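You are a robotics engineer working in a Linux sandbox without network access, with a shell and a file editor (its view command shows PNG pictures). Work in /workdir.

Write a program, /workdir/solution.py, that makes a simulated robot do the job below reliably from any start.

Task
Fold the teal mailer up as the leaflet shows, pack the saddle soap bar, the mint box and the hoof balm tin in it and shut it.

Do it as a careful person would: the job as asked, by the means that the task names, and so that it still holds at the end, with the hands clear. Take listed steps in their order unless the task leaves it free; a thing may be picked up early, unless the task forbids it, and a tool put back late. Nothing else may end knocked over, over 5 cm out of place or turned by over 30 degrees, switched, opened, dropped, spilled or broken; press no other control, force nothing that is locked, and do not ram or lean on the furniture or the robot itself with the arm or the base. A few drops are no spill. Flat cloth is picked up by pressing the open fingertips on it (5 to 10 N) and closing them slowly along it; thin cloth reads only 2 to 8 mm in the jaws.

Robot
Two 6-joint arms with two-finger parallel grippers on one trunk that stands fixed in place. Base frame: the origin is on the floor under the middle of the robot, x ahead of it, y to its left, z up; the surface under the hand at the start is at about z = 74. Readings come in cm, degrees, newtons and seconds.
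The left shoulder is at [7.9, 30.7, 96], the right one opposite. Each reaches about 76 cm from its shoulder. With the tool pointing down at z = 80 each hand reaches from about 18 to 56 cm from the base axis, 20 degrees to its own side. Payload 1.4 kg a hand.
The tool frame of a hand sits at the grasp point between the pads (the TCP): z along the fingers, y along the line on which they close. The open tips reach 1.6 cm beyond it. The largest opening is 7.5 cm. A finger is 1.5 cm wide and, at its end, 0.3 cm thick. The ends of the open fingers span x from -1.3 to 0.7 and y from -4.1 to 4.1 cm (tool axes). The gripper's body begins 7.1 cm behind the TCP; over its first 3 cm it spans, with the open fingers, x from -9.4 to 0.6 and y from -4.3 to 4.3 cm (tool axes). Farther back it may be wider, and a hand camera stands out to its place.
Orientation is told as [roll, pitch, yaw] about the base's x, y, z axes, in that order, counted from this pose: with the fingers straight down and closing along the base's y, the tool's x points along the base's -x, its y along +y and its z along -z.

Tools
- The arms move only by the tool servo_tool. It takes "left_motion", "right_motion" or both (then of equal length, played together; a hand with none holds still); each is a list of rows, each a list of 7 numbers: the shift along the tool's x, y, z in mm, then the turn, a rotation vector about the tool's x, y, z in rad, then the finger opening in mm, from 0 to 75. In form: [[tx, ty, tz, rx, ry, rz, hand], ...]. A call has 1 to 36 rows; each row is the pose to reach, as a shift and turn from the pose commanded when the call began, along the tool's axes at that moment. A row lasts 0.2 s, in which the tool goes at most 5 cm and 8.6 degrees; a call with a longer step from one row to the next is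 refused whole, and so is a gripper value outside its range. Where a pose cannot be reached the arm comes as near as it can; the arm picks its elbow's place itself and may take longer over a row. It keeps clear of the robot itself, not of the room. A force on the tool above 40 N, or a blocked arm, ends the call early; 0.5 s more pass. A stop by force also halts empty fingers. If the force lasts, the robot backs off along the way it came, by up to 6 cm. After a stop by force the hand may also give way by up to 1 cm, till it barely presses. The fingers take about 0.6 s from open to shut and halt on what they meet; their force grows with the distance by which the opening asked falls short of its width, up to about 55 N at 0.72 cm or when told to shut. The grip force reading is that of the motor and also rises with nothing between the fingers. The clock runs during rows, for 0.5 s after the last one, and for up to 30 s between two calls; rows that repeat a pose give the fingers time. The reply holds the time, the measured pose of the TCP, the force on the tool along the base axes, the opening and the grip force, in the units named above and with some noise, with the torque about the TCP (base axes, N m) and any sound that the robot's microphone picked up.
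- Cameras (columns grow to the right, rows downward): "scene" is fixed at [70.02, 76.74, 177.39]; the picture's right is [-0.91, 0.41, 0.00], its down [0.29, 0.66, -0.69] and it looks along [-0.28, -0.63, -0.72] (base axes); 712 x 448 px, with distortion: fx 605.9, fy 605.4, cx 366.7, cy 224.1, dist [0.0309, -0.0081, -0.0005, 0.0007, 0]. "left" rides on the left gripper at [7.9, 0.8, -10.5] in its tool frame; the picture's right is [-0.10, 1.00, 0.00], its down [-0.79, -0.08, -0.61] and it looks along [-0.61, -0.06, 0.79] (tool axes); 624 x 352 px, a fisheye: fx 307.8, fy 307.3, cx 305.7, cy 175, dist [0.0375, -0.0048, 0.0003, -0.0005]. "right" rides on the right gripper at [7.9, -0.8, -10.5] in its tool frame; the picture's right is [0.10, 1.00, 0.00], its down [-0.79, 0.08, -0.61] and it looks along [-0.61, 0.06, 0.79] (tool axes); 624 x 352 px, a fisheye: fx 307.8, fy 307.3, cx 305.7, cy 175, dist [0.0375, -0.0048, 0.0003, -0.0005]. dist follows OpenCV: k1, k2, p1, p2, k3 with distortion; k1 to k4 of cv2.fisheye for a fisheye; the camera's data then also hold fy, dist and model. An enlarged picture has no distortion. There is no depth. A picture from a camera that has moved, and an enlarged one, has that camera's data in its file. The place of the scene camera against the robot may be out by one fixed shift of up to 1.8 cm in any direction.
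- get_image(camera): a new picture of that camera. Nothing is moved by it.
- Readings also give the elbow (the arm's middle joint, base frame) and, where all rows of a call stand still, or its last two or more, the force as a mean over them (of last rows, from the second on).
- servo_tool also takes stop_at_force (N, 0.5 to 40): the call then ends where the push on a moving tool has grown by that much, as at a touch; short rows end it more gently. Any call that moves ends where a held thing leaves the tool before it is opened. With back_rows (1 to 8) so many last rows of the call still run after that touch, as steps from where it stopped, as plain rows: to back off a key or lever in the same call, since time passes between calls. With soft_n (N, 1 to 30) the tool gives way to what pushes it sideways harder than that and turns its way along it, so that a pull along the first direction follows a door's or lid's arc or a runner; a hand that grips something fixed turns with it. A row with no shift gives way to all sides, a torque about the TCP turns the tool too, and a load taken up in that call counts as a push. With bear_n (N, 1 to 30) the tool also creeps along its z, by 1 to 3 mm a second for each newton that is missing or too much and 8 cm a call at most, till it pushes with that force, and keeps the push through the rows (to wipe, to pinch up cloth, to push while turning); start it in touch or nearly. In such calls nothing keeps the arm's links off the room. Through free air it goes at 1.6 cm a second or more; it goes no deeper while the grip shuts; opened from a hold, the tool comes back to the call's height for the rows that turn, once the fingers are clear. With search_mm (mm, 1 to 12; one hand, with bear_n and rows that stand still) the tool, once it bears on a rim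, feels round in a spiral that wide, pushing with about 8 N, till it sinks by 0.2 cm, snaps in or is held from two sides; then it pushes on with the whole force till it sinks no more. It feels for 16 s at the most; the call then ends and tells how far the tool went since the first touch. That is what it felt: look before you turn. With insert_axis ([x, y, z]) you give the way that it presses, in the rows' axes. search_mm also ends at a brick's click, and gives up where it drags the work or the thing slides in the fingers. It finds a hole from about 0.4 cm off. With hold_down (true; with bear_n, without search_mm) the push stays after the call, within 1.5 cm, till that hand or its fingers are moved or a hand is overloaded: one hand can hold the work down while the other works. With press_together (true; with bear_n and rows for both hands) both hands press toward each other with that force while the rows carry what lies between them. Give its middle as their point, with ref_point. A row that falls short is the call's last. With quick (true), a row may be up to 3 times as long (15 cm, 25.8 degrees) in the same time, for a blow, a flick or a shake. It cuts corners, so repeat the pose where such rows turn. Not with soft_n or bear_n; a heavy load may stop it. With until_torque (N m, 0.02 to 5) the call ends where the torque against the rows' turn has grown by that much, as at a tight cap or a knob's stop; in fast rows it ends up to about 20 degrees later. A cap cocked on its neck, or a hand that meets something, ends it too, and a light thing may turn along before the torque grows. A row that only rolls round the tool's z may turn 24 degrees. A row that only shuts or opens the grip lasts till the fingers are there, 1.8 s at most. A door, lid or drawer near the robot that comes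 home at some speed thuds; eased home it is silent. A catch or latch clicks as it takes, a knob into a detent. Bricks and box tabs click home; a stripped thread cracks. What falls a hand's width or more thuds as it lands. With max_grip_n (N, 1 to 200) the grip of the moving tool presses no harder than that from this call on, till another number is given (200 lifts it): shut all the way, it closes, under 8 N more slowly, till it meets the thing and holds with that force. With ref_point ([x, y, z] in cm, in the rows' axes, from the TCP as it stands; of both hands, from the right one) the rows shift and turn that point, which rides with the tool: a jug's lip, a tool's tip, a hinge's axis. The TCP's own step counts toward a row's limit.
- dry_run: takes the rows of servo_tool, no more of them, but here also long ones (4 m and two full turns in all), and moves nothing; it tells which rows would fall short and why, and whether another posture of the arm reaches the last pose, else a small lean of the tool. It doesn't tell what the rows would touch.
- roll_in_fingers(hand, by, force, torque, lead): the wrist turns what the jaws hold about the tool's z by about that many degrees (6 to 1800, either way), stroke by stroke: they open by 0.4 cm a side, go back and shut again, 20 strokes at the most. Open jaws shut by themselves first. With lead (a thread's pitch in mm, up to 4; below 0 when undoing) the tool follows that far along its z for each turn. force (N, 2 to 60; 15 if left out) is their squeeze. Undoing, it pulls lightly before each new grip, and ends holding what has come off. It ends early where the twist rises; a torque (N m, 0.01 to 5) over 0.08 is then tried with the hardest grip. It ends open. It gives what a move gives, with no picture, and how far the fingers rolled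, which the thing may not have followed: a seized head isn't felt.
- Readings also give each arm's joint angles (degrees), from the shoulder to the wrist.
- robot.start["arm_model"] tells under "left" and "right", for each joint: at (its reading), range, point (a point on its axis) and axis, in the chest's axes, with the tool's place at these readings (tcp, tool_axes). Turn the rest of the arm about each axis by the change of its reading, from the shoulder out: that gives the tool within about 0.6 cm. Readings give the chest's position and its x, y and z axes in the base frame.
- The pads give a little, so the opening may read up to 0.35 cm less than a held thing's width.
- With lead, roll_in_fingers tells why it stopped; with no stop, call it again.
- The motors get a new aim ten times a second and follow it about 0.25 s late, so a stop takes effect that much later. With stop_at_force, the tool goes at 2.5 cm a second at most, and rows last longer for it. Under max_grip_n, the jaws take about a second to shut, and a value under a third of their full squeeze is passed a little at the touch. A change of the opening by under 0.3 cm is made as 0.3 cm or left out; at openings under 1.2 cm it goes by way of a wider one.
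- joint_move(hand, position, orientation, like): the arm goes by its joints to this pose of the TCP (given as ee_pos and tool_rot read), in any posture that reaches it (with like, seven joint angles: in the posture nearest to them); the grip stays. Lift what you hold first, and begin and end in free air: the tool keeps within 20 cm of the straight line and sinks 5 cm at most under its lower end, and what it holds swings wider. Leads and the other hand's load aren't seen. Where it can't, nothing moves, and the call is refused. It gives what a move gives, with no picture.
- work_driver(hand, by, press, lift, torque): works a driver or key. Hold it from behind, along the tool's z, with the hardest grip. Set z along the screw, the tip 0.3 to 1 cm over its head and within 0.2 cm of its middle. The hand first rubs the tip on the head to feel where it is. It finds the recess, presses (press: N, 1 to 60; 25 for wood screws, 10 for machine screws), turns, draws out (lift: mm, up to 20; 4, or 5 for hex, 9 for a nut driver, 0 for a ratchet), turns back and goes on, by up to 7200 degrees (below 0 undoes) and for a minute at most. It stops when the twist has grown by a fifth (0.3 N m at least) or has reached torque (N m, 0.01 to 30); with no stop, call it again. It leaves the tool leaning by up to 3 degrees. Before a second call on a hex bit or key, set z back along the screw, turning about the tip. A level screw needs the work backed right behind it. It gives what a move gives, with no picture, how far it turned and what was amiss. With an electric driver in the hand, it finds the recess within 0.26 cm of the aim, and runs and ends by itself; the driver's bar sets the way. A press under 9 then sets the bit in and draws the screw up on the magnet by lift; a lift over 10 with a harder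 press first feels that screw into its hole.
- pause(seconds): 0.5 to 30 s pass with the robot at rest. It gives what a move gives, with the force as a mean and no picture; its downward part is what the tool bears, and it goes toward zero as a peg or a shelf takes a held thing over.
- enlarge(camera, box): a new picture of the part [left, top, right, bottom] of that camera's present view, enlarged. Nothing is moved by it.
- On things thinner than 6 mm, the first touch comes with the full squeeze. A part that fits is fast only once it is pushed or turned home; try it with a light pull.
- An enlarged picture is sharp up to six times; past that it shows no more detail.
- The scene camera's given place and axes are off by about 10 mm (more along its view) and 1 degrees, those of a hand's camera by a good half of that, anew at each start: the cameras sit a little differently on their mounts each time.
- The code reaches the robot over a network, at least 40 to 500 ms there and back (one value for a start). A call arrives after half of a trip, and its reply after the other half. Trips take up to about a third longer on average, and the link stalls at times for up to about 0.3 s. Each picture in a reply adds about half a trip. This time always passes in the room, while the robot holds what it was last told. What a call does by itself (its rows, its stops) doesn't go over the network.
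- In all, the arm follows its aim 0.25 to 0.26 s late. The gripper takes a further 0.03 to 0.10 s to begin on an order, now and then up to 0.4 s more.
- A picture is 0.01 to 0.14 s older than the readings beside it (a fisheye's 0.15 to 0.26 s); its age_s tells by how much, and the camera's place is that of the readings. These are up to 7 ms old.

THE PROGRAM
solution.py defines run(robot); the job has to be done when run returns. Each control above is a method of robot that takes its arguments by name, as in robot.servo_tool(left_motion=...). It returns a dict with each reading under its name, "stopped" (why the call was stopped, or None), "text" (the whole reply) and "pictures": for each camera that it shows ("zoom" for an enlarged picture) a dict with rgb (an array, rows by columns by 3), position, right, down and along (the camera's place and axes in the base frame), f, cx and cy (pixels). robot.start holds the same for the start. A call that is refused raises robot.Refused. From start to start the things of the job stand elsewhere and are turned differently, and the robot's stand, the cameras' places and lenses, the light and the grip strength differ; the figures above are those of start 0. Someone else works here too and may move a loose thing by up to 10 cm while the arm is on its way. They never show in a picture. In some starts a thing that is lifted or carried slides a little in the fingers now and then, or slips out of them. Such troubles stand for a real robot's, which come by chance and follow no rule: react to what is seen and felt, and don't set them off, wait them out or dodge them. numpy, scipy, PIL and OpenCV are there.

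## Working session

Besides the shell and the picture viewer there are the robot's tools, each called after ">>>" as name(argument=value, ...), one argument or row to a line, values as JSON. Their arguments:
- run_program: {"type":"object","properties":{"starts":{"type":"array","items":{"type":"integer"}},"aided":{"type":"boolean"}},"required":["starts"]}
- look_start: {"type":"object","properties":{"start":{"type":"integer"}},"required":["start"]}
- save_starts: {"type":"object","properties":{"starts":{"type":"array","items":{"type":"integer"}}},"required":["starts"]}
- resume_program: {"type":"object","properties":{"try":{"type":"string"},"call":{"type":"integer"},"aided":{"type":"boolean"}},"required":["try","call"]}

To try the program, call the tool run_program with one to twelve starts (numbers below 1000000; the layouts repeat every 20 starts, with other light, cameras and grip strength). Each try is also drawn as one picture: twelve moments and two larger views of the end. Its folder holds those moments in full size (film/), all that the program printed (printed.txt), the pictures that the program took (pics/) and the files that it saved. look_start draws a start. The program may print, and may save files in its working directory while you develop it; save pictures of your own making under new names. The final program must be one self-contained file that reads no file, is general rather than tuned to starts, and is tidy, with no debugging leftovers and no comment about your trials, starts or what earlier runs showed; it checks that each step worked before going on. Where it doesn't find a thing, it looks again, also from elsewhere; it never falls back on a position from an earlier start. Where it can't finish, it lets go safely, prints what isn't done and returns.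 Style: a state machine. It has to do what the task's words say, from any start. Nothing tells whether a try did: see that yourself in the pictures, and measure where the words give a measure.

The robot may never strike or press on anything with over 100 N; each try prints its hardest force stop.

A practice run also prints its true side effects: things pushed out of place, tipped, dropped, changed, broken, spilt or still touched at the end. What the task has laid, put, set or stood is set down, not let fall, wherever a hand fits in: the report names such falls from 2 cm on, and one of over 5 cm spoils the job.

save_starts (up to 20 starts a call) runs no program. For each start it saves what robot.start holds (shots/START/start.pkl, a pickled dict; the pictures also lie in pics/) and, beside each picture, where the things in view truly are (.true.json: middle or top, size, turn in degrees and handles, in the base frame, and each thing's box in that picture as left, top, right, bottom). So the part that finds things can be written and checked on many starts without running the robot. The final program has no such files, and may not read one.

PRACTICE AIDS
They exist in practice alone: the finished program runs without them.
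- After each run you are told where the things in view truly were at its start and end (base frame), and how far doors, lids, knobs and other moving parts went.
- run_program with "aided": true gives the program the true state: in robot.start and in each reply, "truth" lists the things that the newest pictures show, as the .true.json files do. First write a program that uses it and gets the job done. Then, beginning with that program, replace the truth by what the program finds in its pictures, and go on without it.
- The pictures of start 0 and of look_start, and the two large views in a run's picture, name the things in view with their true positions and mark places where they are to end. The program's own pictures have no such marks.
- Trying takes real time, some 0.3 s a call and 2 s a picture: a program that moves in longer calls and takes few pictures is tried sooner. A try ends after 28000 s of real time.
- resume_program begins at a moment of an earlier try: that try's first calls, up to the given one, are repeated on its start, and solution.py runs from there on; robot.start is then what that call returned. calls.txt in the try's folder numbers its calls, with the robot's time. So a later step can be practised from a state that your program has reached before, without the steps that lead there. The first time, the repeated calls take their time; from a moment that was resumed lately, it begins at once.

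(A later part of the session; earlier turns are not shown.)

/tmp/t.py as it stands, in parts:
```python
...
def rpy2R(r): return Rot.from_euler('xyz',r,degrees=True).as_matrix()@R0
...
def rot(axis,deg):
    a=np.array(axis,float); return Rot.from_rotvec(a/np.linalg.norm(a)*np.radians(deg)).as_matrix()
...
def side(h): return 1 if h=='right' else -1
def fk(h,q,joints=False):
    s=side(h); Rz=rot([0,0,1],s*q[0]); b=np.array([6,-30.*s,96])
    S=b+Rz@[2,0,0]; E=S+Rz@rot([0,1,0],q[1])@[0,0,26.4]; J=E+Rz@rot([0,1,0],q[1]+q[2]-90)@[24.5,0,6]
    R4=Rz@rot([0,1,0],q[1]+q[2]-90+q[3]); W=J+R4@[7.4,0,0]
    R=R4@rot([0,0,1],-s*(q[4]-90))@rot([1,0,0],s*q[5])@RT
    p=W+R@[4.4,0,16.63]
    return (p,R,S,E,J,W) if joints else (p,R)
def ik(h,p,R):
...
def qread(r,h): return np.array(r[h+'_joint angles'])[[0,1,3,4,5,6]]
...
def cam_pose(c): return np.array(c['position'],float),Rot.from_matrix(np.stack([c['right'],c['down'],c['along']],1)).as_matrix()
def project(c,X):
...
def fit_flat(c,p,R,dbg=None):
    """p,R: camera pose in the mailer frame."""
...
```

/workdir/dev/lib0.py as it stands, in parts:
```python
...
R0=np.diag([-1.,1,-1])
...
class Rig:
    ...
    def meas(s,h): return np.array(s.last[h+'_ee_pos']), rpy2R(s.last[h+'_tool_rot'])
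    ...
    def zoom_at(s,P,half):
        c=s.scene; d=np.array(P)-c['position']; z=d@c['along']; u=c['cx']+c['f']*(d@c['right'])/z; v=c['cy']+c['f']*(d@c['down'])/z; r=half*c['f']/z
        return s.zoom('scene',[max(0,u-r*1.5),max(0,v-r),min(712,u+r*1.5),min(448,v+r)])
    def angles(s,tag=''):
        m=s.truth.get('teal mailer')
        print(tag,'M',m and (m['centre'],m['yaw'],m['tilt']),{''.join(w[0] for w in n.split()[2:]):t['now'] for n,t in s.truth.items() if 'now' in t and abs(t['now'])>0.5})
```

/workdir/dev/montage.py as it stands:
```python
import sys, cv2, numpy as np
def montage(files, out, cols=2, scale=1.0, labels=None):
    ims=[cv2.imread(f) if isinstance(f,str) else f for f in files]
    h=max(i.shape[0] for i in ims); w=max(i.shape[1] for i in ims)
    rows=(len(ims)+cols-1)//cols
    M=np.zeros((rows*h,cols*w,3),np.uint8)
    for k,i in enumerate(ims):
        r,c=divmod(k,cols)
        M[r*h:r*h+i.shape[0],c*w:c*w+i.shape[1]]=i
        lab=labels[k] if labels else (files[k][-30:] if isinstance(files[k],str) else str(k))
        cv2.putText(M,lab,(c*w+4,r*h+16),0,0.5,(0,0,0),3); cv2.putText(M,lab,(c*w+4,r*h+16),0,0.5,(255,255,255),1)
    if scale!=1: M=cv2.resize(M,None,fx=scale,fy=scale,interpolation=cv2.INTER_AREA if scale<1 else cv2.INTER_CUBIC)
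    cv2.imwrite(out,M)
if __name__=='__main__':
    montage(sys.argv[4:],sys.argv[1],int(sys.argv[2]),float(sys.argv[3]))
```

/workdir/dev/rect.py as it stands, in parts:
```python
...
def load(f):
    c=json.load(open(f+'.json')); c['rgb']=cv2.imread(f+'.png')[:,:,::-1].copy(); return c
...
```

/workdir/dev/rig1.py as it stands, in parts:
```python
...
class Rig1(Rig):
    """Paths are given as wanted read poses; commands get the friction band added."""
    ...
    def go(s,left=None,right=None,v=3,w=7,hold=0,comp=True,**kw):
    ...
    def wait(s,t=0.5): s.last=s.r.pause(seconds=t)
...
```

```bash
cd /workdir; head -14 runs/006_start7/log.txt; cat dev/lib0.py dev/kin0.py dev/vis0.py > /tmp/t.py; cat >> /tmp/t.py <<'EOF'
D=[]
for run,C,yaw in (('006_start7',[38.3,-1.0,74],-90.0),('006_start18',[33.8,-4.7,74],-107.0)):
    Rm=rot([0,0,1],yaw)
    for h,c,r,lead in pickle.load(open(f'runs/{run}/views.pkl','rb')):
        p0,R0c=cam_pose(c); p,R,n,e=fit_flat(c,Rm.T@(p0-C),Rm.T@R0c); p=Rm@p+C; R=Rm@R
        tp=np.array(r[h+'_ee_pos']); TR=rpy2R(r[h+'_tool_rot']); loc=R0c.T@(tp+TR[:,2]*1.6-p0); tip=p+R@loc
        tR=R@R0c.T@TR; dq=ik(h,tip-tR[:,2]*1.6,tR)[0]-qread(r,h)
        D.append((run,h,qread(r,h),p,R,p0,R0c,tp,TR,lead))
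        print(run[-2:],h[0],n,round(e,2),'tip',tip-tp-TR[:,2]*1.6,'dq',dq,'lead',np.sign(lead).astype(int), project(c,loc).round(0))
pickle.dump(D,open('/tmp/D.pkl','wb'))
EOF
python3 /tmp/t.py
```

```text
 t=4.3 l tip=[30.1   8.02 88.21] e=[ 0.09  0.02 -0.19] dq=[ 0.04  0.04  0.39 -0.63  0.2  -0.66] F=[-2.7, 2.7, -0.9] g=0.0
    t=6.1 l tip=[29.99  8.03 88.21] e=[-0.01  0.02 -0.19] dq=[ 0.14  0.24  0.19 -0.23  0.4   0.34] F=[-2.9, 3.5, -1.6] g=0.0
 t=8.6 l tip=[35.69  3.68 80.32] e=[-0.3   0.44 -0.27] dq=[ 0.09 -0.    0.01  1.28  1.2  -0.39] F=[0.4, 0.2, 0.8] g=0.0
    t=10.4 l tip=[35.98  3.19 80.51] e=[-0.02 -0.01 -0.11] dq=[ 0.09  0.1   0.11 -0.32  0.   -0.59] F=[0.0, -0.4, 1.1] g=0.0
 t=14.6 l tip=[39.82  9.85 82.5 ] e=[-0.18 -0.14  0.1 ] dq=[ 0.07 -0.22  0.1   0.11 -0.4   0.87] F=[-2.1, 0.9, -0.2] g=0.0
    t=16.4 l tip=[39.97 10.07 82.55] e=[-0.03  0.06  0.15] dq=[ 0.07 -0.22  0.1   0.11  0.3  -0.03] F=[-0.7, 2.0, -0.1] g=0.0
 t=19.0 l tip=[32.11  6.03 82.4 ] e=[-0.33  0.48 -0.13] dq=[-0.19  0.21 -0.52  1.98 -0.14 -1.03] F=[2.1, -1.4, -0.5] g=0.0
    t=20.8 l tip=[32.65  5.51 82.61] e=[ 0.16 -0.01  0.06] dq=[-0.09  0.01 -0.02 -0.22  0.26  0.47] F=[3.2, -2.1, 0.2] g=0.0
 t=24.1 l tip=[42.78  4.83 84.62] e=[ 0.47 -0.16  0.19] dq=[-0.03 -0.21 -0.15 -1.    0.27 -0.62] F=[-3.8, 2.1, -1.1] g=0.0
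    t=25.9 l tip=[42.35  5.14 84.53] e=[0.07 0.13 0.11] dq=[-0.03  0.09 -0.35  0.5   0.27  0.28] F=[-4.2, 2.9, -0.3] g=0.0
 t=27.6 l tip=[42.55  4.72 84.54] e=[ 0.51 -0.27  0.14] dq=[ 0.15 -0.2  -0.08 -1.21  0.4  -0.25] F=[-5.0, 3.0, 0.8] g=0.0
    t=29.4 l tip=[41.94  4.97 84.65] e=[-0.06 -0.03  0.25] dq=[ 0.05 -0.   -0.48  0.59 -0.1  -0.55] F=[-5.6, 3.0, -0.3] g=0.0
 t=31.1 l tip=[41.86  5.13 84.37] e=[-0.39  0.12 -0.05] dq=[-0.03  0.19 -0.25  1.1  -0.33  0.28] F=[4.8, -2.5, -0.5] g=0.0
    t=32.9 l tip=[42.35  4.99 84.25] e=[ 0.07 -0.01 -0.18] dq=[-0.03  0.09  0.25 -0.5   0.17  0.38] F=[4.8, -2.4, 0.0] g=0.0
t7 l 222 0.26 tip [-0.33  0.32  0.33] dq [ 0.14 -0.18 -0.51  1.84  0.64  1.39] lead [ 1  1 -1  1  1  1] [304. 151.]
t7 l 167 0.21 tip [-0.4   0.52 -0.03] dq [-0.23 -0.31  0.2   1.58  0.63  0.49] lead [-1  1  1 -1 -1 -1] [304. 150.]
t7 l 173 0.2 tip [0.   0.67 0.49] dq [-0.43  0.33 -1.48  2.46  1.01  0.95] lead [ 1  1 -1  1  1 -1] [304. 153.]
t7 l 210 0.19 tip [-0.18  0.92 -0.12] dq [-0.59 -0.13 -0.11  1.88  0.71  0.45] lead [ 1 -1  1 -1  1  1] [305. 152.]
t7 l 160 0.31 tip [-0.73  0.33  0.18] dq [ 0.25 -0.79  0.84  1.11  0.57  1.02] lead [-1  1 -1  1  1  1] [305. 151.]
t7 l 169 0.28 tip [-0.52  0.31  0.31] dq [ 0.25 -0.59  0.42  1.22  0.71  1.14] lead [-1  1 -1  1 -1 -1] [303. 151.]
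t7 l 159 0.28 tip [-0.63  0.55  0.06] dq [ 0.03 -0.61  0.89  1.17  0.59  1.14] lead [ 1 -1  1 -1  1  1] [304. 151.]
t7 l 165 0.19 tip [-0.31  0.31  0.11] dq [ 0.18 -0.31  0.14  1.13  0.48  1.15] lead [ 1 -1  1 -1 -1  1] [305. 150.]
t7 l 153 0.18 tip [-0.23  0.38  0.22] dq [-0.01 -0.54  0.29  1.02  0.71  1.27] lead [ 1  1 -1  1 -1 -1] [304. 150.]
t7 l 162 0.13 tip [ 0.24  0.82 -0.28] dq [-0.86  0.71 -1.23  2.56  0.97 -0.36] lead [-1  1 -1  1 -1 -1] [306. 152.]
t7 l 182 0.16 tip [ 0.35  1.   -0.  ] dq [-1.09  0.47 -1.24  2.34  1.05 -0.09] lead [ 1  1 -1  1  1  1] [306. 152.]
t7 l 52 0.07 tip [-0.33  0.35  0.04] dq [ 0.39  0.4  -0.89  2.67  0.73  2.08] lead [ 1  1 -1  1  1  1] [304. 150.]
t7 r 236 0.26 tip [-0.65 -0.26  0.11] dq [ 1.54 -2.46  2.75 -1.77  1.59 -2.93] lead [ 1  1 -1  1 -1  1] [305. 151.]
t7 r 175 0.21 tip [-0.85 -0.51 -0.1 ] dq [ 0.8  -2.76  4.11 -2.88  1.43 -3.84] lead [-1  1  1 -1 -1 -1] [304. 152.]
t7 r 158 0.24 tip [ 0.19 -0.71  0.35] dq [-0.17 -2.49  3.23 -2.03  0.86 -4.55] lead [ 1  1 -1  1  1 -1] [305. 150.]
t7 r 219 0.2 tip [-0.24 -0.96 -0.11] dq [ 0.19 -2.16  3.48 -2.35  1.09 -4.7 ] lead [ 1 -1  1 -1  1  1] [305. 150.]
t7 r 181 0.21 tip [-1.02 -0.09  0.11] dq [ 1.51 -3.2   5.14 -3.21  1.4  -3.35] lead [-1  1 -1  1  1  1] [305. 151.]
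t7 r 177 0.28 tip [-0.85 -0.1   0.19] dq [ 1.44 -3.8   6.1  -3.76  1.56 -3.15] lead [-1  1 -1  1 -1 -1] [305. 151.]
t7 r 182 0.27 tip [-0.9  -0.3   0.01] dq [ 1.22 -3.02  5.08 -3.26  1.4  -3.44] lead [ 1 -1  1 -1  1  1] [305. 151.]
t7 r 186 0.29 tip [-0.88  0.24  0.15] dq [ 1.85 -1.56  2.05 -1.36  1.79 -2.81] lead [ 1 -1  1 -1 -1  1] [305. 152.]
t7 r 193 0.3 tip [-0.77  0.01  0.18] dq [ 1.59 -2.07  2.73 -1.8   1.8  -2.71] lead [ 1  1 -1  1 -1 -1] [305. 152.]
t7 r 154 0.22 tip [ 0.78 -0.87 -0.23] dq [-1.48  0.47 -0.25  0.96 -0.2  -7.33] lead [-1  1 -1  1 -1 -1] [306. 149.]
t7 r 148 0.28 tip [ 0.8  -0.94  0.01] dq [-1.35 -0.57  0.81 -0.33  0.34 -6.27] lead [ 1  1 -1  1  1  1] [305. 149.]
t7 r 0 nan tip [0. 0. 0.] dq [-0.03 -0.1   0.09 -0.   -0.05 -0.08] lead [ 1  1 -1  1  1  1] [305. 151.]
18 l 227 0.19 tip [0.01 0.84 0.31] dq [-0.2   0.28 -1.08  2.13  1.24 -2.53] lead [ 1  1 -1  1 -1  1] [304. 151.]
18 l 150 0.22 tip [-0.11  0.78 -0.26] dq [-0.33  0.42 -0.85  2.31  1.04 -2.78] lead [-1  1  1 -1 -1 -1] [305. 151.]
18 l 214 0.19 tip [0.44 0.65 0.4 ] dq [-0.78  0.85 -2.25  2.61  0.08 -3.07] lead [ 1  1 -1  1  1 -1] [304. 153.]
18 l 208 0.16 tip [ 0.22  1.13 -0.32] dq [-1.14  0.35 -0.    1.24  0.   -3.63] lead [ 1 -1  1 -1  1  1] [304. 152.]
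18 l 148 0.16 tip [-0.58  0.56  0.18] dq [ 0.51 -0.01 -0.49  2.08  1.27 -2.2 ] lead [-1  1 -1  1  1  1] [304. 150.]
18 l 142 0.17 tip [-0.37  0.56  0.32] dq [ 0.45  0.14 -0.91  2.12  1.41 -2.01] lead [-1  1 -1  1 -1 -1] [304. 150.]
18 l 146 0.17 tip [-0.48  0.8   0.05] dq [ 0.22  0.21 -0.51  2.09  1.32 -2.16] lead [ 1 -1  1 -1  1  1] [304. 151.]
18 l 123 0.19 tip [-0.39  0.6   0.16] dq [ 0.16  1.41 -2.97  4.41  1.1  -2.28] lead [ 1 -1  1 -1 -1  1] [306. 149.]
18 l 158 0.21 tip [-0.17  0.83  0.19] dq [-0.07  0.55 -1.52  2.84  1.42 -2.41] lead [ 1  1 -1  1 -1 -1] [305. 150.]
18 l 183 0.16 tip [ 0.59  0.5  -0.34] dq [-1.26  2.06 -2.61  3.38 -0.89 -3.84] lead [-1  1 -1  1 -1 -1] [306. 152.]
18 l 223 0.17 tip [ 0.65  0.75 -0.09] dq [-1.63  1.47 -2.31  3.18 -0.74 -3.77] lead [ 1  1 -1  1  1  1] [305. 153.]
18 l 63 0.08 tip [ 0.18  1.03 -0.17] dq [-0.47  0.94 -0.75  1.83  1.11 -3.27] lead [ 1  1 -1  1  1  1] [305. 151.]
18 r 193 0.23 tip [ 0.25 -0.56 -0.87] dq [-0.32  1.68 -0.16 -0.11  1.22 -0.61] lead [ 1  1 -1  1  1  1] [305. 150.]
18 r 125 0.25 tip [ 0.1  -0.31 -0.88] dq [ 0.2   1.62 -1.19  0.83  1.43 -0.55] lead [-1  1  1 -1 -1 -1] [304. 151.]
18 r 151 0.19 tip [ 0.22 -0.61 -0.71] dq [-0.58  1.06 -0.01 -0.23  0.7  -0.76] lead [ 1  1 -1  1  1 -1] [305. 150.]
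18 r 193 0.17 tip [ 0.37 -0.67 -1.07] dq [-0.58  2.2  -0.36 -0.19  0.8  -1.26] lead [ 1 -1  1 -1  1  1] [306. 149.]
18 r 154 0.28 tip [ 0.08 -0.73 -0.9 ] dq [-0.39  1.14  0.1  -0.02  0.96 -1.25] lead [-1  1 -1  1  1  1] [305. 150.]
18 r 151 0.27 tip [ 0.14 -0.7  -0.86] dq [-0.25  0.95  0.35 -0.41  1.2  -1.06] lead [-1  1 -1  1 -1 -1] [305. 151.]
18 r 153 0.27 tip [ 0.19 -0.95 -1.02] dq [-0.67  1.45 -0.13  0.13  0.98 -1.32] lead [ 1 -1  1 -1  1  1] [305. 151.]
18 r 172 0.27 tip [ 0.16 -1.13 -0.93] dq [-1.    1.79 -0.95  1.29  0.89 -1.44] lead [ 1 -1  1 -1 -1  1] [305. 152.]
18 r 172 0.29 tip [ 0.38 -1.01 -0.87] dq [-0.88  1.97 -1.39  1.32  1.14 -1.1 ] lead [ 1  1 -1  1 -1 -1] [304. 151.]
18 r 154 0.2 tip [ 0.04 -0.15 -0.75] dq [-0.04  1.34 -0.2  -0.36  0.31 -0.43] lead [-1  1 -1  1 -1 -1] [306. 150.]
18 r 146 0.26 tip [ 0.11 -0.35 -0.84] dq [-0.32  1.33  0.12 -0.69  0.41 -0.38] lead [ 1  1 -1  1  1  1] [307. 149.]
18 r 0 nan tip [0. 0. 0.] dq [-0.02 -0.06  0.08 -0.1  -0.06 -0.12] lead [ 1  1 -1  1  1  1] [305. 150.]
numpy/_core/fromnumeric.py:3860: RuntimeWarning: Mean of empty slice.
  return _methods._mean(a, axis=axis, dtype=dtype,
numpy/_core/_methods.py:144: RuntimeWarning: invalid value encountered in scalar divide
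  ret = ret.dtype.type(ret / rcount)
```

```bash
cd /workdir; cat dev/lib0.py dev/kin0.py dev/vis0.py > /tmp/t.py; cat >> /tmp/t.py <<'EOF'
from scipy.optimize import least_squares
D=pickle.load(open('/tmp/D.pkl','rb'))
def grav(h,q):
    p,R,S,E,J,W=fk(h,q,True); s=side(h)
    pts=[((S+E)/2,1.3,1),((E+J)/2,1.0,2),((J+W)/2,.45,3),(W+R[:,2]*2,.4,4),(W+R[:,2]*8,.6,5)]
    n=rot([0,0,1],s*q[0])@[0,1,0]; a5=np.cross(n,W-J); a5/=np.linalg.norm(a5)
    out=np.zeros(6)
    for j,(o,a) in {1:(S,n),2:(E,n),3:(J,n),4:(W,a5*s)}.items():
        out[j]=sum(np.cross(c-o,[0,0,-9.81*m])@a for c,m,k in pts if k>=j)/100
    return out
for run in ('006_start7','006_start18'):
  for h in H:
    d=[x for x in D if x[0]==run and x[1]==h][:11]
    mt=np.mean([x[8].T@(x[5]-x[7]) for x in d],0); mR=Rot.from_matrix([x[8].T@x[6] for x in d]).mean().as_matrix()
    print(run,h,mt,Rot.from_matrix(mR).as_rotvec(degrees=True))
    for name,use in (('off+mount',(1,1,0,0,0)),('+base',(1,1,0,0,1)),('+lash',(1,1,1,0,0)),('+grav',(1,1,0,1,0)),('+lash+grav',(1,1,1,1,0)),('all',(1,1,1,1,1))):
        def res(x):
            o=[]
            for _,_,q,p,R,p0,R0c,tp,TR,lead in d:
                q=ik(h,tp,TR)[0]
                a,A=fk(h,q+x[:6]+use[2]*x[12:18]*np.sign(lead)+use[3]*x[18:24]*grav(h,q))
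                a=a+use[4]*x[24:27]
                cp=a+A@(mt+x[6:9]); cR=A@mR@Rot.from_rotvec(x[9:12],degrees=True).as_matrix()
                loc=mR.T@([0,0,1.6]-mt)
                o+= [*((cp+cR@loc-p-R@loc)/.05),*(Rot.from_matrix(cR@R.T).as_rotvec(degrees=True)/.2)]
            return np.r_[o,x[:6]/2,x[6:9]/.5,x[9:12]/1,x[12:24]/.5,x[24:]/.5]
        s=least_squares(res,np.zeros(27)); r=s.fun[:66].reshape(-1,6)
        print('  ',name,'tip rms',(r[:,:3].std(0)*.05).round(3),'rot',r[:,3:].std(0)*.2, end=' ')
        print(s.x[:12],s.x[12:18] if use[2] else '',s.x[18:24] if use[3] else '',s.x[24:] if use[4] else '') if name in('+lash+grav','all') else print()
EOF
python3 /tmp/t.py
```

```text
006_start7 left [  7.91   0.82 -10.51] [-28.5  -31.32  91.84]
   off+mount tip rms [0.12 0.13 0.08] rot [0.13 0.1  0.19] 
   +base tip rms [0.11 0.12 0.08] rot [0.14 0.11 0.18] 
   +lash tip rms [0.06 0.06 0.05] rot [0.16 0.11 0.07] 
   +grav tip rms [0.1  0.13 0.07] rot [0.1  0.11 0.2 ] 
   +lash+grav tip rms [0.04 0.06 0.03] rot [0.13 0.14 0.08] [ 0.08  1.45 -2.22  0.6   1.05  0.77  0.3   0.18 -0.7   0.4   0.05 -0.37] [-0.21 -0.12 -0.03 -0.07 -0.15 -0.08] [ 0.   -0.06  0.39 -0.07  0.25  0.  ] 
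   all tip rms [0.04 0.06 0.04] rot [0.11 0.12 0.08] [-0.01  1.04 -2.15  1.02  1.06  0.69  0.26  0.18 -0.81  0.42  0.03 -0.38] [-0.22 -0.13 -0.05 -0.09 -0.12 -0.09] [-0.   -0.04  0.32  0.02  0.07 -0.  ] [-0.08 -0.05 -0.33]
006_start7 right [  7.92  -0.74 -10.53] [-30.66 -27.75  81.14]
   off+mount tip rms [0.13 0.12 0.12] rot [0.13 0.15 0.28] 
   +base tip rms [0.11 0.13 0.12] rot [0.15 0.17 0.27] 
   +lash tip rms [0.1  0.09 0.1 ] rot [0.15 0.12 0.2 ] 
   +grav tip rms [0.09 0.12 0.08] rot [0.17 0.18 0.27] 
   +lash+grav tip rms [0.05 0.08 0.06] rot [0.16 0.17 0.17] [ 0.93  0.25 -1.77 -1.75  1.39 -3.24  0.91 -0.38 -0.7  -0.54  0.53 -0.26] [-0.17 -0.11 -0.01 -0.1  -0.04 -0.07] [-0.   -0.01  0.6  -0.7   0.42  0.  ] 
   all tip rms [0.05 0.07 0.06] rot [0.11 0.15 0.17] [ 0.94  1.57 -2.78 -1.6   1.35 -3.22  0.87 -0.35 -0.72 -0.47  0.48 -0.32] [-0.19 -0.1   0.   -0.09 -0.03 -0.09] [-0.   -0.07  0.6  -0.62  0.22  0.  ] [-0.32 -0.24  0.07]
006_start18 left [  7.9    0.83 -10.52] [-28.46 -31.35  91.9 ]
   off+mount tip rms [0.14 0.2  0.15] rot [0.18 0.27 0.19] 
   +base tip rms [0.14 0.11 0.07] rot [0.18 0.22 0.15] 
   +lash tip rms [0.07 0.11 0.14] rot [0.18 0.21 0.17] 
   +grav tip rms [0.12 0.18 0.06] rot [0.18 0.24 0.2 ] 
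   +lash+grav tip rms [0.06 0.08 0.05] rot [0.19 0.21 0.19] [-0.06  4.07 -4.14  2.14  0.47 -2.27  0.34  0.29 -0.67 -0.91  0.1   0.5 ] [-0.3  -0.11 -0.07 -0.09 -0.11 -0.1 ] [ 0.   -0.19  0.43  0.14 -0.32  0.  ] 
   all tip rms [0.06 0.05 0.04] rot [0.12 0.16 0.15] [ 0.52  0.84 -2.59  2.72  0.5  -1.77  0.36  0.26 -0.61 -0.95  0.15  0.42] [-0.23 -0.1  -0.05 -0.1  -0.06 -0.05] [ 0.   -0.03  0.37  0.14  0.06  0.  ] [ 0.75  0.04 -0.63]
006_start18 right [  7.92  -0.74 -10.54] [-30.63 -27.8   81.19]
   off+mount tip rms [0.11 0.12 0.1 ] rot [0.18 0.22 0.26] 
   +base tip rms [0.11 0.11 0.07] rot [0.18 0.19 0.26] 
   +lash tip rms [0.05 0.07 0.07] rot [0.17 0.18 0.13] 
   +grav tip rms [0.1  0.12 0.07] rot [0.19 0.16 0.27] 
   +lash+grav tip rms [0.04 0.07 0.04] rot [0.17 0.16 0.12] [-0.54  1.68 -1.48  0.91  0.46 -0.89 -0.08  0.02  0.45 -0.33 -0.29 -0.52] [-0.2  -0.14 -0.09 -0.17 -0.13 -0.08] [-0.   -0.07  0.22  0.2  -0.36  0.  ] 
   all tip rms [0.04 0.07 0.04] rot [0.17 0.17 0.13] [-0.62  1.72 -1.33  0.69  0.47 -0.95 -0.06  0.01  0.47 -0.36 -0.26 -0.51] [-0.2  -0.14 -0.09 -0.17 -0.14 -0.08] [ 0.   -0.07  0.25  0.15 -0.29 -0.  ] [0.03 0.09 0.13]
```

```bash
cd /workdir
cat > dev/x0.py <<'EOF'
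import sys
def start_log():
    sys.stdout=open('log.txt','w',buffering=1)
class Mf:
    def __init__(s,C,yaw,err): s.C=np.array(C,float); s.R=rot([0,0,1],yaw); s.err=err
    def __call__(s,h,tip,R,g=None):
        Rb=s.R@R; return (s.C+s.R@np.array(tip,float)-Rb[:,2]*1.6-s.err[h],Rb,g)
    def tip(s,g,h):
        p,R=g.meas(h); return s.R.T@(p+R[:,2]*1.6+s.err[h]-s.C)
def tool(yaw=0,lean=(0,0)):
    """mailer frame; yaw 0: camera on the front side; lean: degrees that the tips point toward (X, Y)."""
    R=rot([0,0,1],yaw+90)@R0; a=np.hypot(*lean)
    return R if a<1e-6 else rot([lean[1],-lean[0],0],a)@R
def rep(g,M,h,tag=''):
    print(f"{tag} t={g.last['time']} {h[0]} tip={M.tip(g,h)} F={M.R.T@np.array(g.last[h+'_contact_force'])} g={g.last[h+'_finger_gap']}", [l for l in g.last['text'].split('\n') if 'sound' in l or 'click' in l or 'heard' in l])
EOF
cat > dev/e4.py <<'EOF'
def run(robot):
    start_log(); g=Rig1(robot)
    M=Mf([38.3,-1,74],-90,{'left':np.array([-.3,.4,.2]),'right':np.array([-.7,-.4,0])})
    RL=tool(-20,(15,10)); RR=tool(0,(-30,0))
    g.go(left=[M('left',[-4,1,6],RL,0)],right=[M('right',[15,-8,6],RR,0)],v=2.5,w=4.5,hold=3)
    g.go(left=[M('left',[-4,1,.5],RL)],v=1,hold=2); rep(g,M,'left','above')
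    for z in (0,-.5,-1):
        g.go(left=[M('left',[-4,1,z],RL)],v=.5,hold=2); rep(g,M,'left',f'press {z}')
    g.go(right=[M('right',[15,-8,.5],RR)],v=1,hold=2); rep(g,M,'right','above')
    for z in (0,-.3):
        g.go(right=[M('right',[15,-8,z],RR)],v=.5,hold=2); rep(g,M,'right',f'press {z}')
    g.go(right=[M('right',[13.3,-8,-.1],RR)],v=.3,hold=2); rep(g,M,'right','edge')
    look=lambda tag:(g.zoom_at(M.C+M.R@[11,-7,2],7),g.angles(tag))
    look('edge')
    arc=lambda a,r:[8.99+r*np.cos(np.radians(a)),-8,.12+r*np.sin(np.radians(a))]
    for a0,a1 in ((0,15),(15,30),(30,50)):
        g.go(right=[M('right',arc(a,4.3),RR) for a in np.linspace(a0,a1,5)],hold=2); rep(g,M,'right',f'arc {a1}'); look(f'arc {a1}')
    g.go(right=[M('right',[15.5,-8,3.5],RR)],v=1,hold=2); look('free')
    for top in (70,90,110,130,150):
        g.go(right=[M('right',[15,-8,.6],RR),M('right',[12.5,-8,.6],RR)],v=1)
        g.go(right=[M('right',arc(a-5,3.5),tool(0,(-30+min(a,90)/3,0))) for a in np.arange(20,top+1,10)],v=.7,hold=3); rep(g,M,'right',f'to {top}'); look(f'to {top}')
        g.go(right=[M('right',arc(a-5,3.5),tool(0,(-30+min(a,90)/3,0))) for a in np.arange(top-10,10,-10)]+[M('right',[15,-8,1],RR)],v=.7,hold=2); look('free')
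    g.wait(10); look('later')
EOF
cat dev/lib0.py dev/kin0.py dev/rig1.py dev/x0.py dev/e4.py > solution.py
```

```text
(no output)
```

>>> run_program(
  starts=[7],
  aided=true,
)

```text
start 7: the program ran to its end; ended at 89 s after 45 calls; force stops 0; side effects: prize box is still touched; picture: runs/007_start7/film.png
truly, at the start (base frame, cm): teal mailer middle [38.3, -1.0, 74.1], turned -90.0 degrees; saddle soap bar middle [64.7, 21.2, 74.9], turned -48.0 degrees; teal mailer inside top [38.7, -1.0, 74.3], turned -90.0 degrees; mint box middle [52.5, 30.1, 74.8], turned 78.0 degrees; hoof balm tin middle [36.5, -51.7, 74.9], turned 162.0 degrees; teal mailer right front ear middle [30.0, -12.2, 74.1], turned to -0.0 degrees (shut 90.0, open 0.0); teal mailer right outer wall middle [38.2, -13.5, 74.1], turned to -0.0 degrees (shut 90.0, open 0.0); teal mailer right wall top middle [38.2, -17.0, 74.1], turned to -0.0 degrees (shut 90.0, open 0.0); teal mailer left front ear middle [30.2, 10.3, 74.1], turned to -0.0 degrees (shut 90.0, open 0.0); teal mailer front wall middle [30.0, -1.0, 74.1], turned to 0.0 degrees (shut 90.0, open 0.0); teal mailer right inner wall middle [38.2, -20.4, 74.1], turned to -0.0 degrees (shut 90.0, open 0.0); teal mailer left outer wall middle [38.3, 11.5, 74.1], turned to -0.0 degrees (shut 90.0, open 0.0); teal mailer left wall top middle [38.3, 15.0, 74.1], turned to -0.0 degrees (shut 90.0, open 0.0); teal mailer left inner wall middle [38.4, 18.4, 74.1], turned to -0.0 degrees (shut 90.0, open 0.0); teal mailer right back ear middle [46.4, -12.3, 74.1], turned to 0.0 degrees (shut 90.0, open 0.0); teal mailer left back ear middle [46.5, 10.2, 74.1], turned to 0.0 degrees (shut 90.0, open 0.0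)
truly, at the end (base frame, cm): teal mailer middle [38.3, -1.1, 74.1], turned -90.0 degrees; saddle soap bar middle [64.7, 21.2, 74.9], turned -48.0 degrees; teal mailer inside top [38.7, -1.1, 74.3], turned -90.0 degrees; mint box middle [52.5, 30.1, 74.8], turned 78.0 degrees; hoof balm tin middle [36.5, -51.7, 74.9], turned 162.0 degrees; teal mailer right front ear middle [30.1, -12.3, 74.2], turned to -0.0 degrees (shut 90.0, open 0.0); teal mailer right wall top middle [38.2, -17.0, 74.1], turned to -0.0 degrees (shut 90.0, open 0.0); teal mailer left outer wall middle [38.4, 11.4, 74.1], turned to 0.0 degrees (shut 90.0, open 0.0); teal mailer right outer wall middle [38.2, -13.6, 74.1], turned to -0.0 degrees (shut 90.0, open 0.0); teal mailer right inner wall middle [38.2, -20.4, 74.1], turned to 0.0 degrees (shut 90.0, open 0.0); teal mailer back wall middle [46.6, -1.1, 74.1], turned to 0.0 degrees (shut 90.0, open 0.0); teal mailer left back ear middle [46.5, 10.1, 74.2], turned to 0.0 degrees (shut 90.0, open 0.0); teal mailer front wall middle [30.0, -1.0, 74.2], turned to 0.0 degrees (shut 90.0, open 0.0); teal mailer left wall top middle [38.4, 14.9, 74.1], turned to -0.0 degrees (shut 90.0, open 0.0); teal mailer left front ear middle [30.2, 10.3, 74.2], turned to 0.0 degrees (shut 90.0, open 0.0); teal mailer left inner wall middle [38.4, 18.3, 74.1], turned to -0.0 degrees (shut 90.0, open 0.0)
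truly, parts that move: teal mailer right front ear turns from 90 (shut) to 0 (open) degrees: -0 at the start, -0 to 0.1 on the way, -0 at the end; teal mailer right outer wall turns from 90 (shut) to 0 (open) degrees: -0 at the start, -0 to -0 on the way, -0 at the end; teal mailer right wall top turns from 90 (shut) to 0 (open) degrees: -0 at the start, -0 to -0 on the way, -0 at the end; teal mailer left front ear turns from 90 (shut) to 0 (open) degrees: -0 at the start, -0 to -0 on the way, 0 at the end; teal mailer front wall turns from 90 (shut) to 0 (open) degrees: 0 at the start, 0 to 0 on the way, 0 at the end; teal mailer right inner wall turns from 90 (shut) to 0 (open) degrees: -0 at the start, -0 to -0 on the way, 0 at the end; teal mailer left outer wall turns from 90 (shut) to 0 (open) degrees: -0 at the start, -0 to -0 on the way, 0 at the end; teal mailer left wall top turns from 90 (shut) to 0 (open) degrees: -0 at the start, -0 to -0 on the way, -0 at the end
```

```bash
cd /workdir; d=$(ls -d runs/* | tail -1); cat $d/log.txt; python3 dev/montage.py view/a.png 4 0.6 $(ls $d/pics/*zoom.png)
```

```text
above t=5.3 l tip=[-4.03  0.95  0.86] F=[-1.4  0.2  4.8] g=0.0 []
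press 0 t=6.7 l tip=[-4.03  0.94  0.82] F=[-1.8  0.1  6.7] g=0.0 []
press -0.5 t=8.0 l tip=[-4.04  0.94  0.8 ] F=[-1.9  0.4  9.4] g=0.0 []
press -1 t=9.4 l tip=[-4.02  0.93  0.76] F=[-2.5 -1.  12.5] g=0.0 []
above t=11.8 r tip=[15.06 -7.97  0.37] F=[-0.3  1.2  1.8] g=0.0 []
press 0 t=13.1 r tip=[15.06 -8.01  0.24] F=[1.3 0.1 5.6] g=0.0 []
press -0.3 t=14.5 r tip=[15.01 -8.03  0.24] F=[ 1.4 -1.3  7.3] g=0.0 []
edge t=16.9 r tip=[14.77 -8.03  0.24] F=[10.4 -1.4 10.6] g=0.0 []
edge M ([38.3, -1.0, 74.1], -90.0, 0) {}
arc 15 t=19.4 r tip=[13.51 -7.64  1.02] F=[ 0.6 -0.  -2.4] g=0.0 []
arc 15 M ([38.3, -1.0, 74.1], -90.0, 0) {}
arc 30 t=22.0 r tip=[13.09 -7.82  2.05] F=[ 1.   0.2 -1.9] g=0.0 []
arc 30 M ([38.3, -1.0, 74.1], -90.0, 0) {}
arc 50 t=24.5 r tip=[12.06 -7.95  3.23] F=[ 1.  -0.5 -2.9] g=0.0 []
arc 50 M ([38.3, -1.0, 74.1], -90.0, 0) {}
free M ([38.3, -1.0, 74.1], -90.0, 0) {}
to 70 t=31.9 r tip=[10.54 -7.96  3.33] F=[ 1.9 -3.2  0.8] g=0.0 []
to 70 M ([38.3, -1.0, 74.1], -90.0, 0) {}
free M ([38.3, -1.0, 74.1], -90.0, 0) {}
to 90 t=40.5 r tip=[ 9.33 -8.04  3.64] F=[ 2.6 -3.2  0.2] g=0.0 []
to 90 M ([38.3, -1.0, 74.1], -90.0, 0) {}
free M ([38.3, -1.0, 74.1], -90.0, 0) {}
to 110 t=50.4 r tip=[ 8.11 -8.07  3.51] F=[ 2.6 -2.9  0.9] g=0.0 []
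to 110 M ([38.3, -1.0, 74.1], -90.0, 0) {}
free M ([38.3, -1.0, 74.1], -90.0, 0) {}
to 130 t=61.1 r tip=[ 6.9  -7.86  3.02] F=[ 2.7 -1.3  0.3] g=0.0 []
to 130 M ([38.3, -1.0, 74.1], -90.0, 0) {}
free M ([38.3, -1.0, 74.1], -90.0, 0) {}
to 150 t=72.0 r tip=[ 6.36 -7.7   2.68] F=[ 3.4 -2.9  1.1] g=0.0 []
to 150 M ([38.3, -1.0, 74.1], -90.0, 0) {}
free M ([38.3, -1.0, 74.1], -90.0, 0) {}
later M ([38.3, -1.1, 74.1], -90.0, 0) {}
```

View /workdir/view/a.png

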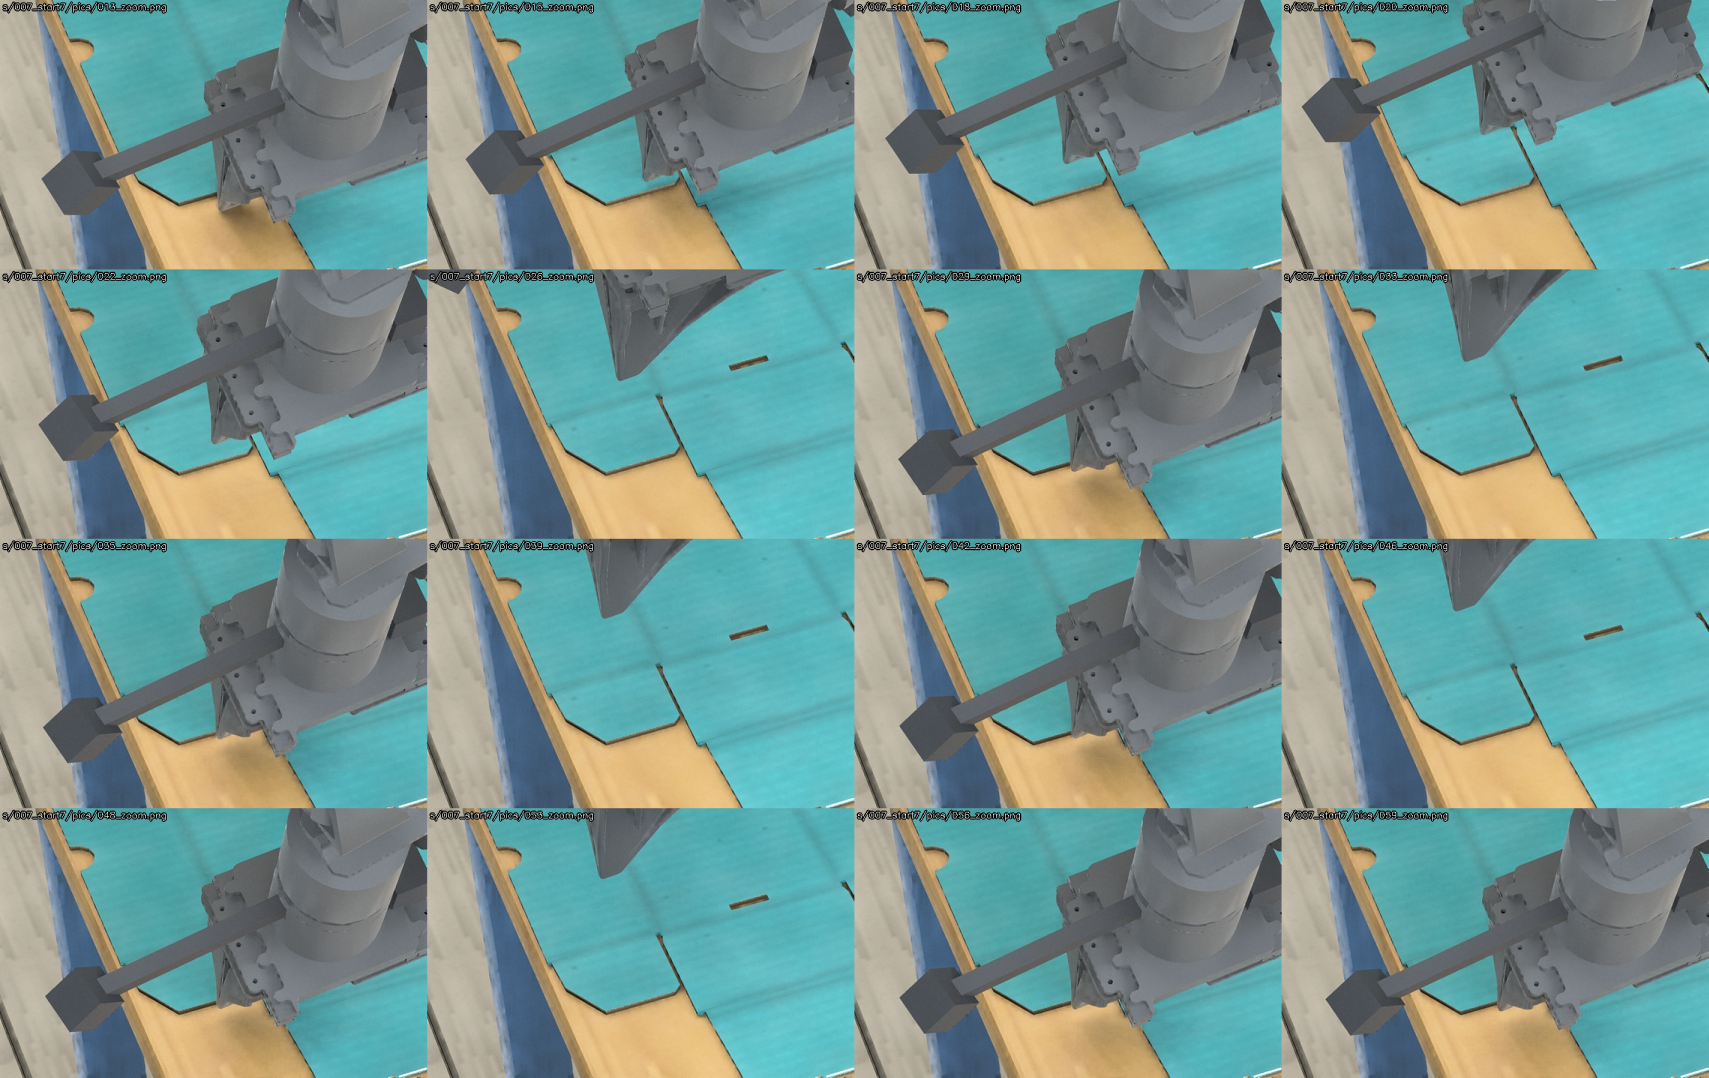

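```bash
cd /workdir; cat > dev/e4.py <<'EOF'
def run(robot):
    start_log(); g=Rig1(robot)
    M=Mf([38.3,-1,74],-90,{'left':np.array([-.3,.4,-.2]),'right':np.array([-.7,-.4,0])})
    RL=tool(-20,(15,10)); RR=tool(0,(-30,0))
    g.go(left=[M('left',[-4,1,6],RL,0)],right=[M('right',[15,-8,6],RR,0)],v=2.5,w=4.5,hold=3)
    g.go(left=[M('left',[-4,1,-1.3],RL)],right=[M('right',[15,-8,0],RR)],v=.7,hold=2); rep(g,M,'left','press'); rep(g,M,'right','press')
    zc=M.tip(g,'right')[2]
    g.go(right=[M('right',[15,-8,zc],RR),M('right',[14.2,-8,zc-.03],RR)],v=.2,hold=2); rep(g,M,'right','skim')
    g.go(right=[M('right',[13.6,-8,zc-.03],RR)],v=.2,hold=2); rep(g,M,'right','skim')
    g.go(right=[M('right',[12.9,-8,zc-.03],RR)],v=.2,hold=2); rep(g,M,'right','edge')
    def look(tag): g.zoom_at(M.C+M.R@[11,-7,2],7); g.angles(tag)
    look('edge')
    arc=lambda a,r:[8.99+r*np.cos(np.radians(a)),-8,zc+r*np.sin(np.radians(a))]
    for a0,a1 in ((0,15),(15,30),(30,50)):
        g.go(right=[M('right',arc(a,3.9),RR) for a in np.linspace(a0,a1,5)],hold=2); rep(g,M,'right',f'arc {a1}'); look(f'arc {a1}')
    g.go(right=[M('right',[15.5,-8,3.5],RR)],v=1,hold=2); look('free')
    if g.truth['teal mailer right front ear']['now']<8: return
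    for top in (70,90,110,130,150):
        g.go(right=[M('right',[15,-8,.45],RR),M('right',[12.5,-8,.45],RR)],v=1)
        g.go(right=[M('right',arc(a-5,3.3),tool(0,(-30+min(a,90)/3,0))) for a in np.arange(20,top+1,10)],v=.7,hold=3); rep(g,M,'right',f'to {top}'); look(f'to {top}')
        g.go(right=[M('right',arc(a-5,3.3),tool(0,(-30+min(a,90)/3,0))) for a in np.arange(top-10,10,-10)]+[M('right',[15,-8,1],RR)],v=.7,hold=2); look('free')
    g.wait(10); look('later')
EOF
cat dev/lib0.py dev/kin0.py dev/rig1.py dev/x0.py dev/e4.py > solution.py
```

```text
(no output)
```

>>> run_program(
  starts=[7],
  aided=true,
)

```text
start 7: the program ran to its end; ended at 23 s after 14 calls; force stops 0; side effects: prize box is still touched; picture: runs/008_start7/film.png
truly, at the start (base frame, cm): teal mailer middle [38.3, -1.0, 74.1], turned -90.0 degrees; saddle soap bar middle [64.7, 21.2, 74.9], turned -48.0 degrees; teal mailer inside top [38.7, -1.0, 74.3], turned -90.0 degrees; mint box middle [52.5, 30.1, 74.8], turned 78.0 degrees; hoof balm tin middle [36.5, -51.7, 74.9], turned 162.0 degrees; teal mailer right front ear middle [30.0, -12.2, 74.1], turned to -0.0 degrees (shut 90.0, open 0.0); teal mailer right outer wall middle [38.2, -13.5, 74.1], turned to -0.0 degrees (shut 90.0, open 0.0); teal mailer right wall top middle [38.2, -17.0, 74.1], turned to -0.0 degrees (shut 90.0, open 0.0); teal mailer left front ear middle [30.2, 10.3, 74.1], turned to -0.0 degrees (shut 90.0, open 0.0); teal mailer front wall middle [30.0, -1.0, 74.1], turned to 0.0 degrees (shut 90.0, open 0.0); teal mailer right inner wall middle [38.2, -20.4, 74.1], turned to -0.0 degrees (shut 90.0, open 0.0); teal mailer left outer wall middle [38.3, 11.5, 74.1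], turned to -0.0 degrees (shut 90.0, open 0.0); teal mailer left wall top middle [38.3, 15.0, 74.1], turned to -0.0 degrees (shut 90.0, open 0.0); teal mailer left inner wall middle [38.4, 18.4, 74.1], turned to -0.0 degrees (shut 90.0, open 0.0); teal mailer right back ear middle [46.4, -12.3, 74.1], turned to 0.0 degrees (shut 90.0, open 0.0); teal mailer left back ear middle [46.5, 10.2, 74.1], turned to 0.0 degrees (shut 90.0, open 0.0)
truly, at the end (base frame, cm): teal mailer middle [38.3, -1.0, 74.1], turned -90.0 degrees; saddle soap bar middle [64.7, 21.2, 74.9], turned -48.0 degrees; teal mailer inside top [38.7, -1.0, 74.3], turned -90.0 degrees; mint box middle [52.5, 30.1, 74.8], turned 78.0 degrees; hoof balm tin middle [36.5, -51.7, 74.9], turned 162.0 degrees; teal mailer right front ear middle [30.0, -12.2, 74.2], turned to -0.0 degrees (shut 90.0, open 0.0); teal mailer left outer wall middle [38.3, 11.5, 74.2], turned to 0.0 degrees (shut 90.0, open 0.0); teal mailer back wall middle [46.6, -1.0, 74.1], turned to 0.0 degrees (shut 90.0, open 0.0); teal mailer right wall top middle [38.2, -17.0, 74.2], turned to -0.0 degrees (shut 90.0, open 0.0); teal mailer right inner wall middle [38.2, -20.4, 74.1], turned to -0.0 degrees (shut 90.0, open 0.0); teal mailer right outer wall middle [38.2, -13.5, 74.1], turned to 0.0 degrees (shut 90.0, open 0.0); teal mailer left back ear middle [46.5, 10.2, 74.2], turned to 0.0 degrees (shut 90.0, open 0.0); teal mailer front wall middle [30.0, -1.0, 74.2], turned to 0.0 degrees (shut 90.0, open 0.0); teal mailer left wall top middle [38.4, 15.0, 74.2], turned to -0.0 degrees (shut 90.0, open 0.0); teal mailer left front ear middle [30.2, 10.3, 74.2], turned to 0.0 degrees (shut 90.0, open 0.0); teal mailer left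 inner wall middle [38.4, 18.4, 74.2], turned to -0.0 degrees (shut 90.0, open 0.0)
truly, parts that move: teal mailer right front ear turns from 90 (shut) to 0 (open) degrees: -0 at the start, -0.1 to -0 on the way, -0 at the end; teal mailer right outer wall turns from 90 (shut) to 0 (open) degrees: -0 at the start, -0 to -0 on the way, 0 at the end; teal mailer right wall top turns from 90 (shut) to 0 (open) degrees: -0 at the start, -0 to -0 on the way, -0 at the end; teal mailer left front ear turns from 90 (shut) to 0 (open) degrees: -0 at the start, -0 to -0 on the way, 0 at the end; teal mailer front wall turns from 90 (shut) to 0 (open) degrees: 0 at the start, 0 to 0 on the way, 0 at the end; teal mailer right inner wall turns from 90 (shut) to 0 (open) degrees: -0 at the start, -0 to -0 on the way, -0 at the end; teal mailer left outer wall turns from 90 (shut) to 0 (open) degrees: -0 at the start, -0 to -0 on the way, 0 at the end; teal mailer left wall top turns from 90 (shut) to 0 (open) degrees: -0 at the start, -0 to -0 on the way, -0 at the end
```

```bash
cd /workdir; d=$(ls -d runs/* | tail -1); cat $d/log.txt; python3 dev/montage.py view/a.png 4 0.5 $(ls $d/pics/*zoom.png)
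```

```text
press t=6.3 l tip=[-3.96  0.96  0.34] F=[-3.3 -1.5 12.3] g=0.0 []
press t=6.3 r tip=[15.1  -8.07  0.24] F=[ 1.6 -0.4  4.9] g=0.0 []
skim t=8.8 r tip=[14.1  -7.85  0.35] F=[-0.2  1.3 -0.3] g=0.0 []
skim t=10.6 r tip=[13.94 -7.86  0.38] F=[ 5.1 -1.9  3.9] g=0.0 []
edge t=12.6 r tip=[13.86 -7.89  0.36] F=[ 8.7 -1.7  8.6] g=0.0 []
edge M ([38.3, -1.0, 74.1], -90.0, 0) {}
arc 15 t=15.2 r tip=[13.15 -7.87  1.  ] F=[ 0.9 -0.  -2. ] g=0.0 []
arc 15 M ([38.3, -1.0, 74.1], -90.0, 0) {}
arc 30 t=17.7 r tip=[12.67 -7.82  1.92] F=[ 0.7 -0.2 -2.4] g=0.0 []
arc 30 M ([38.3, -1.0, 74.1], -90.0, 0) {}
arc 50 t=20.3 r tip=[11.79 -7.76  3.01] F=[-0.3  0.9 -2.2] g=0.0 []
arc 50 M ([38.3, -1.0, 74.1], -90.0, 0) {}
free M ([38.3, -1.0, 74.1], -90.0, 0) {}
```

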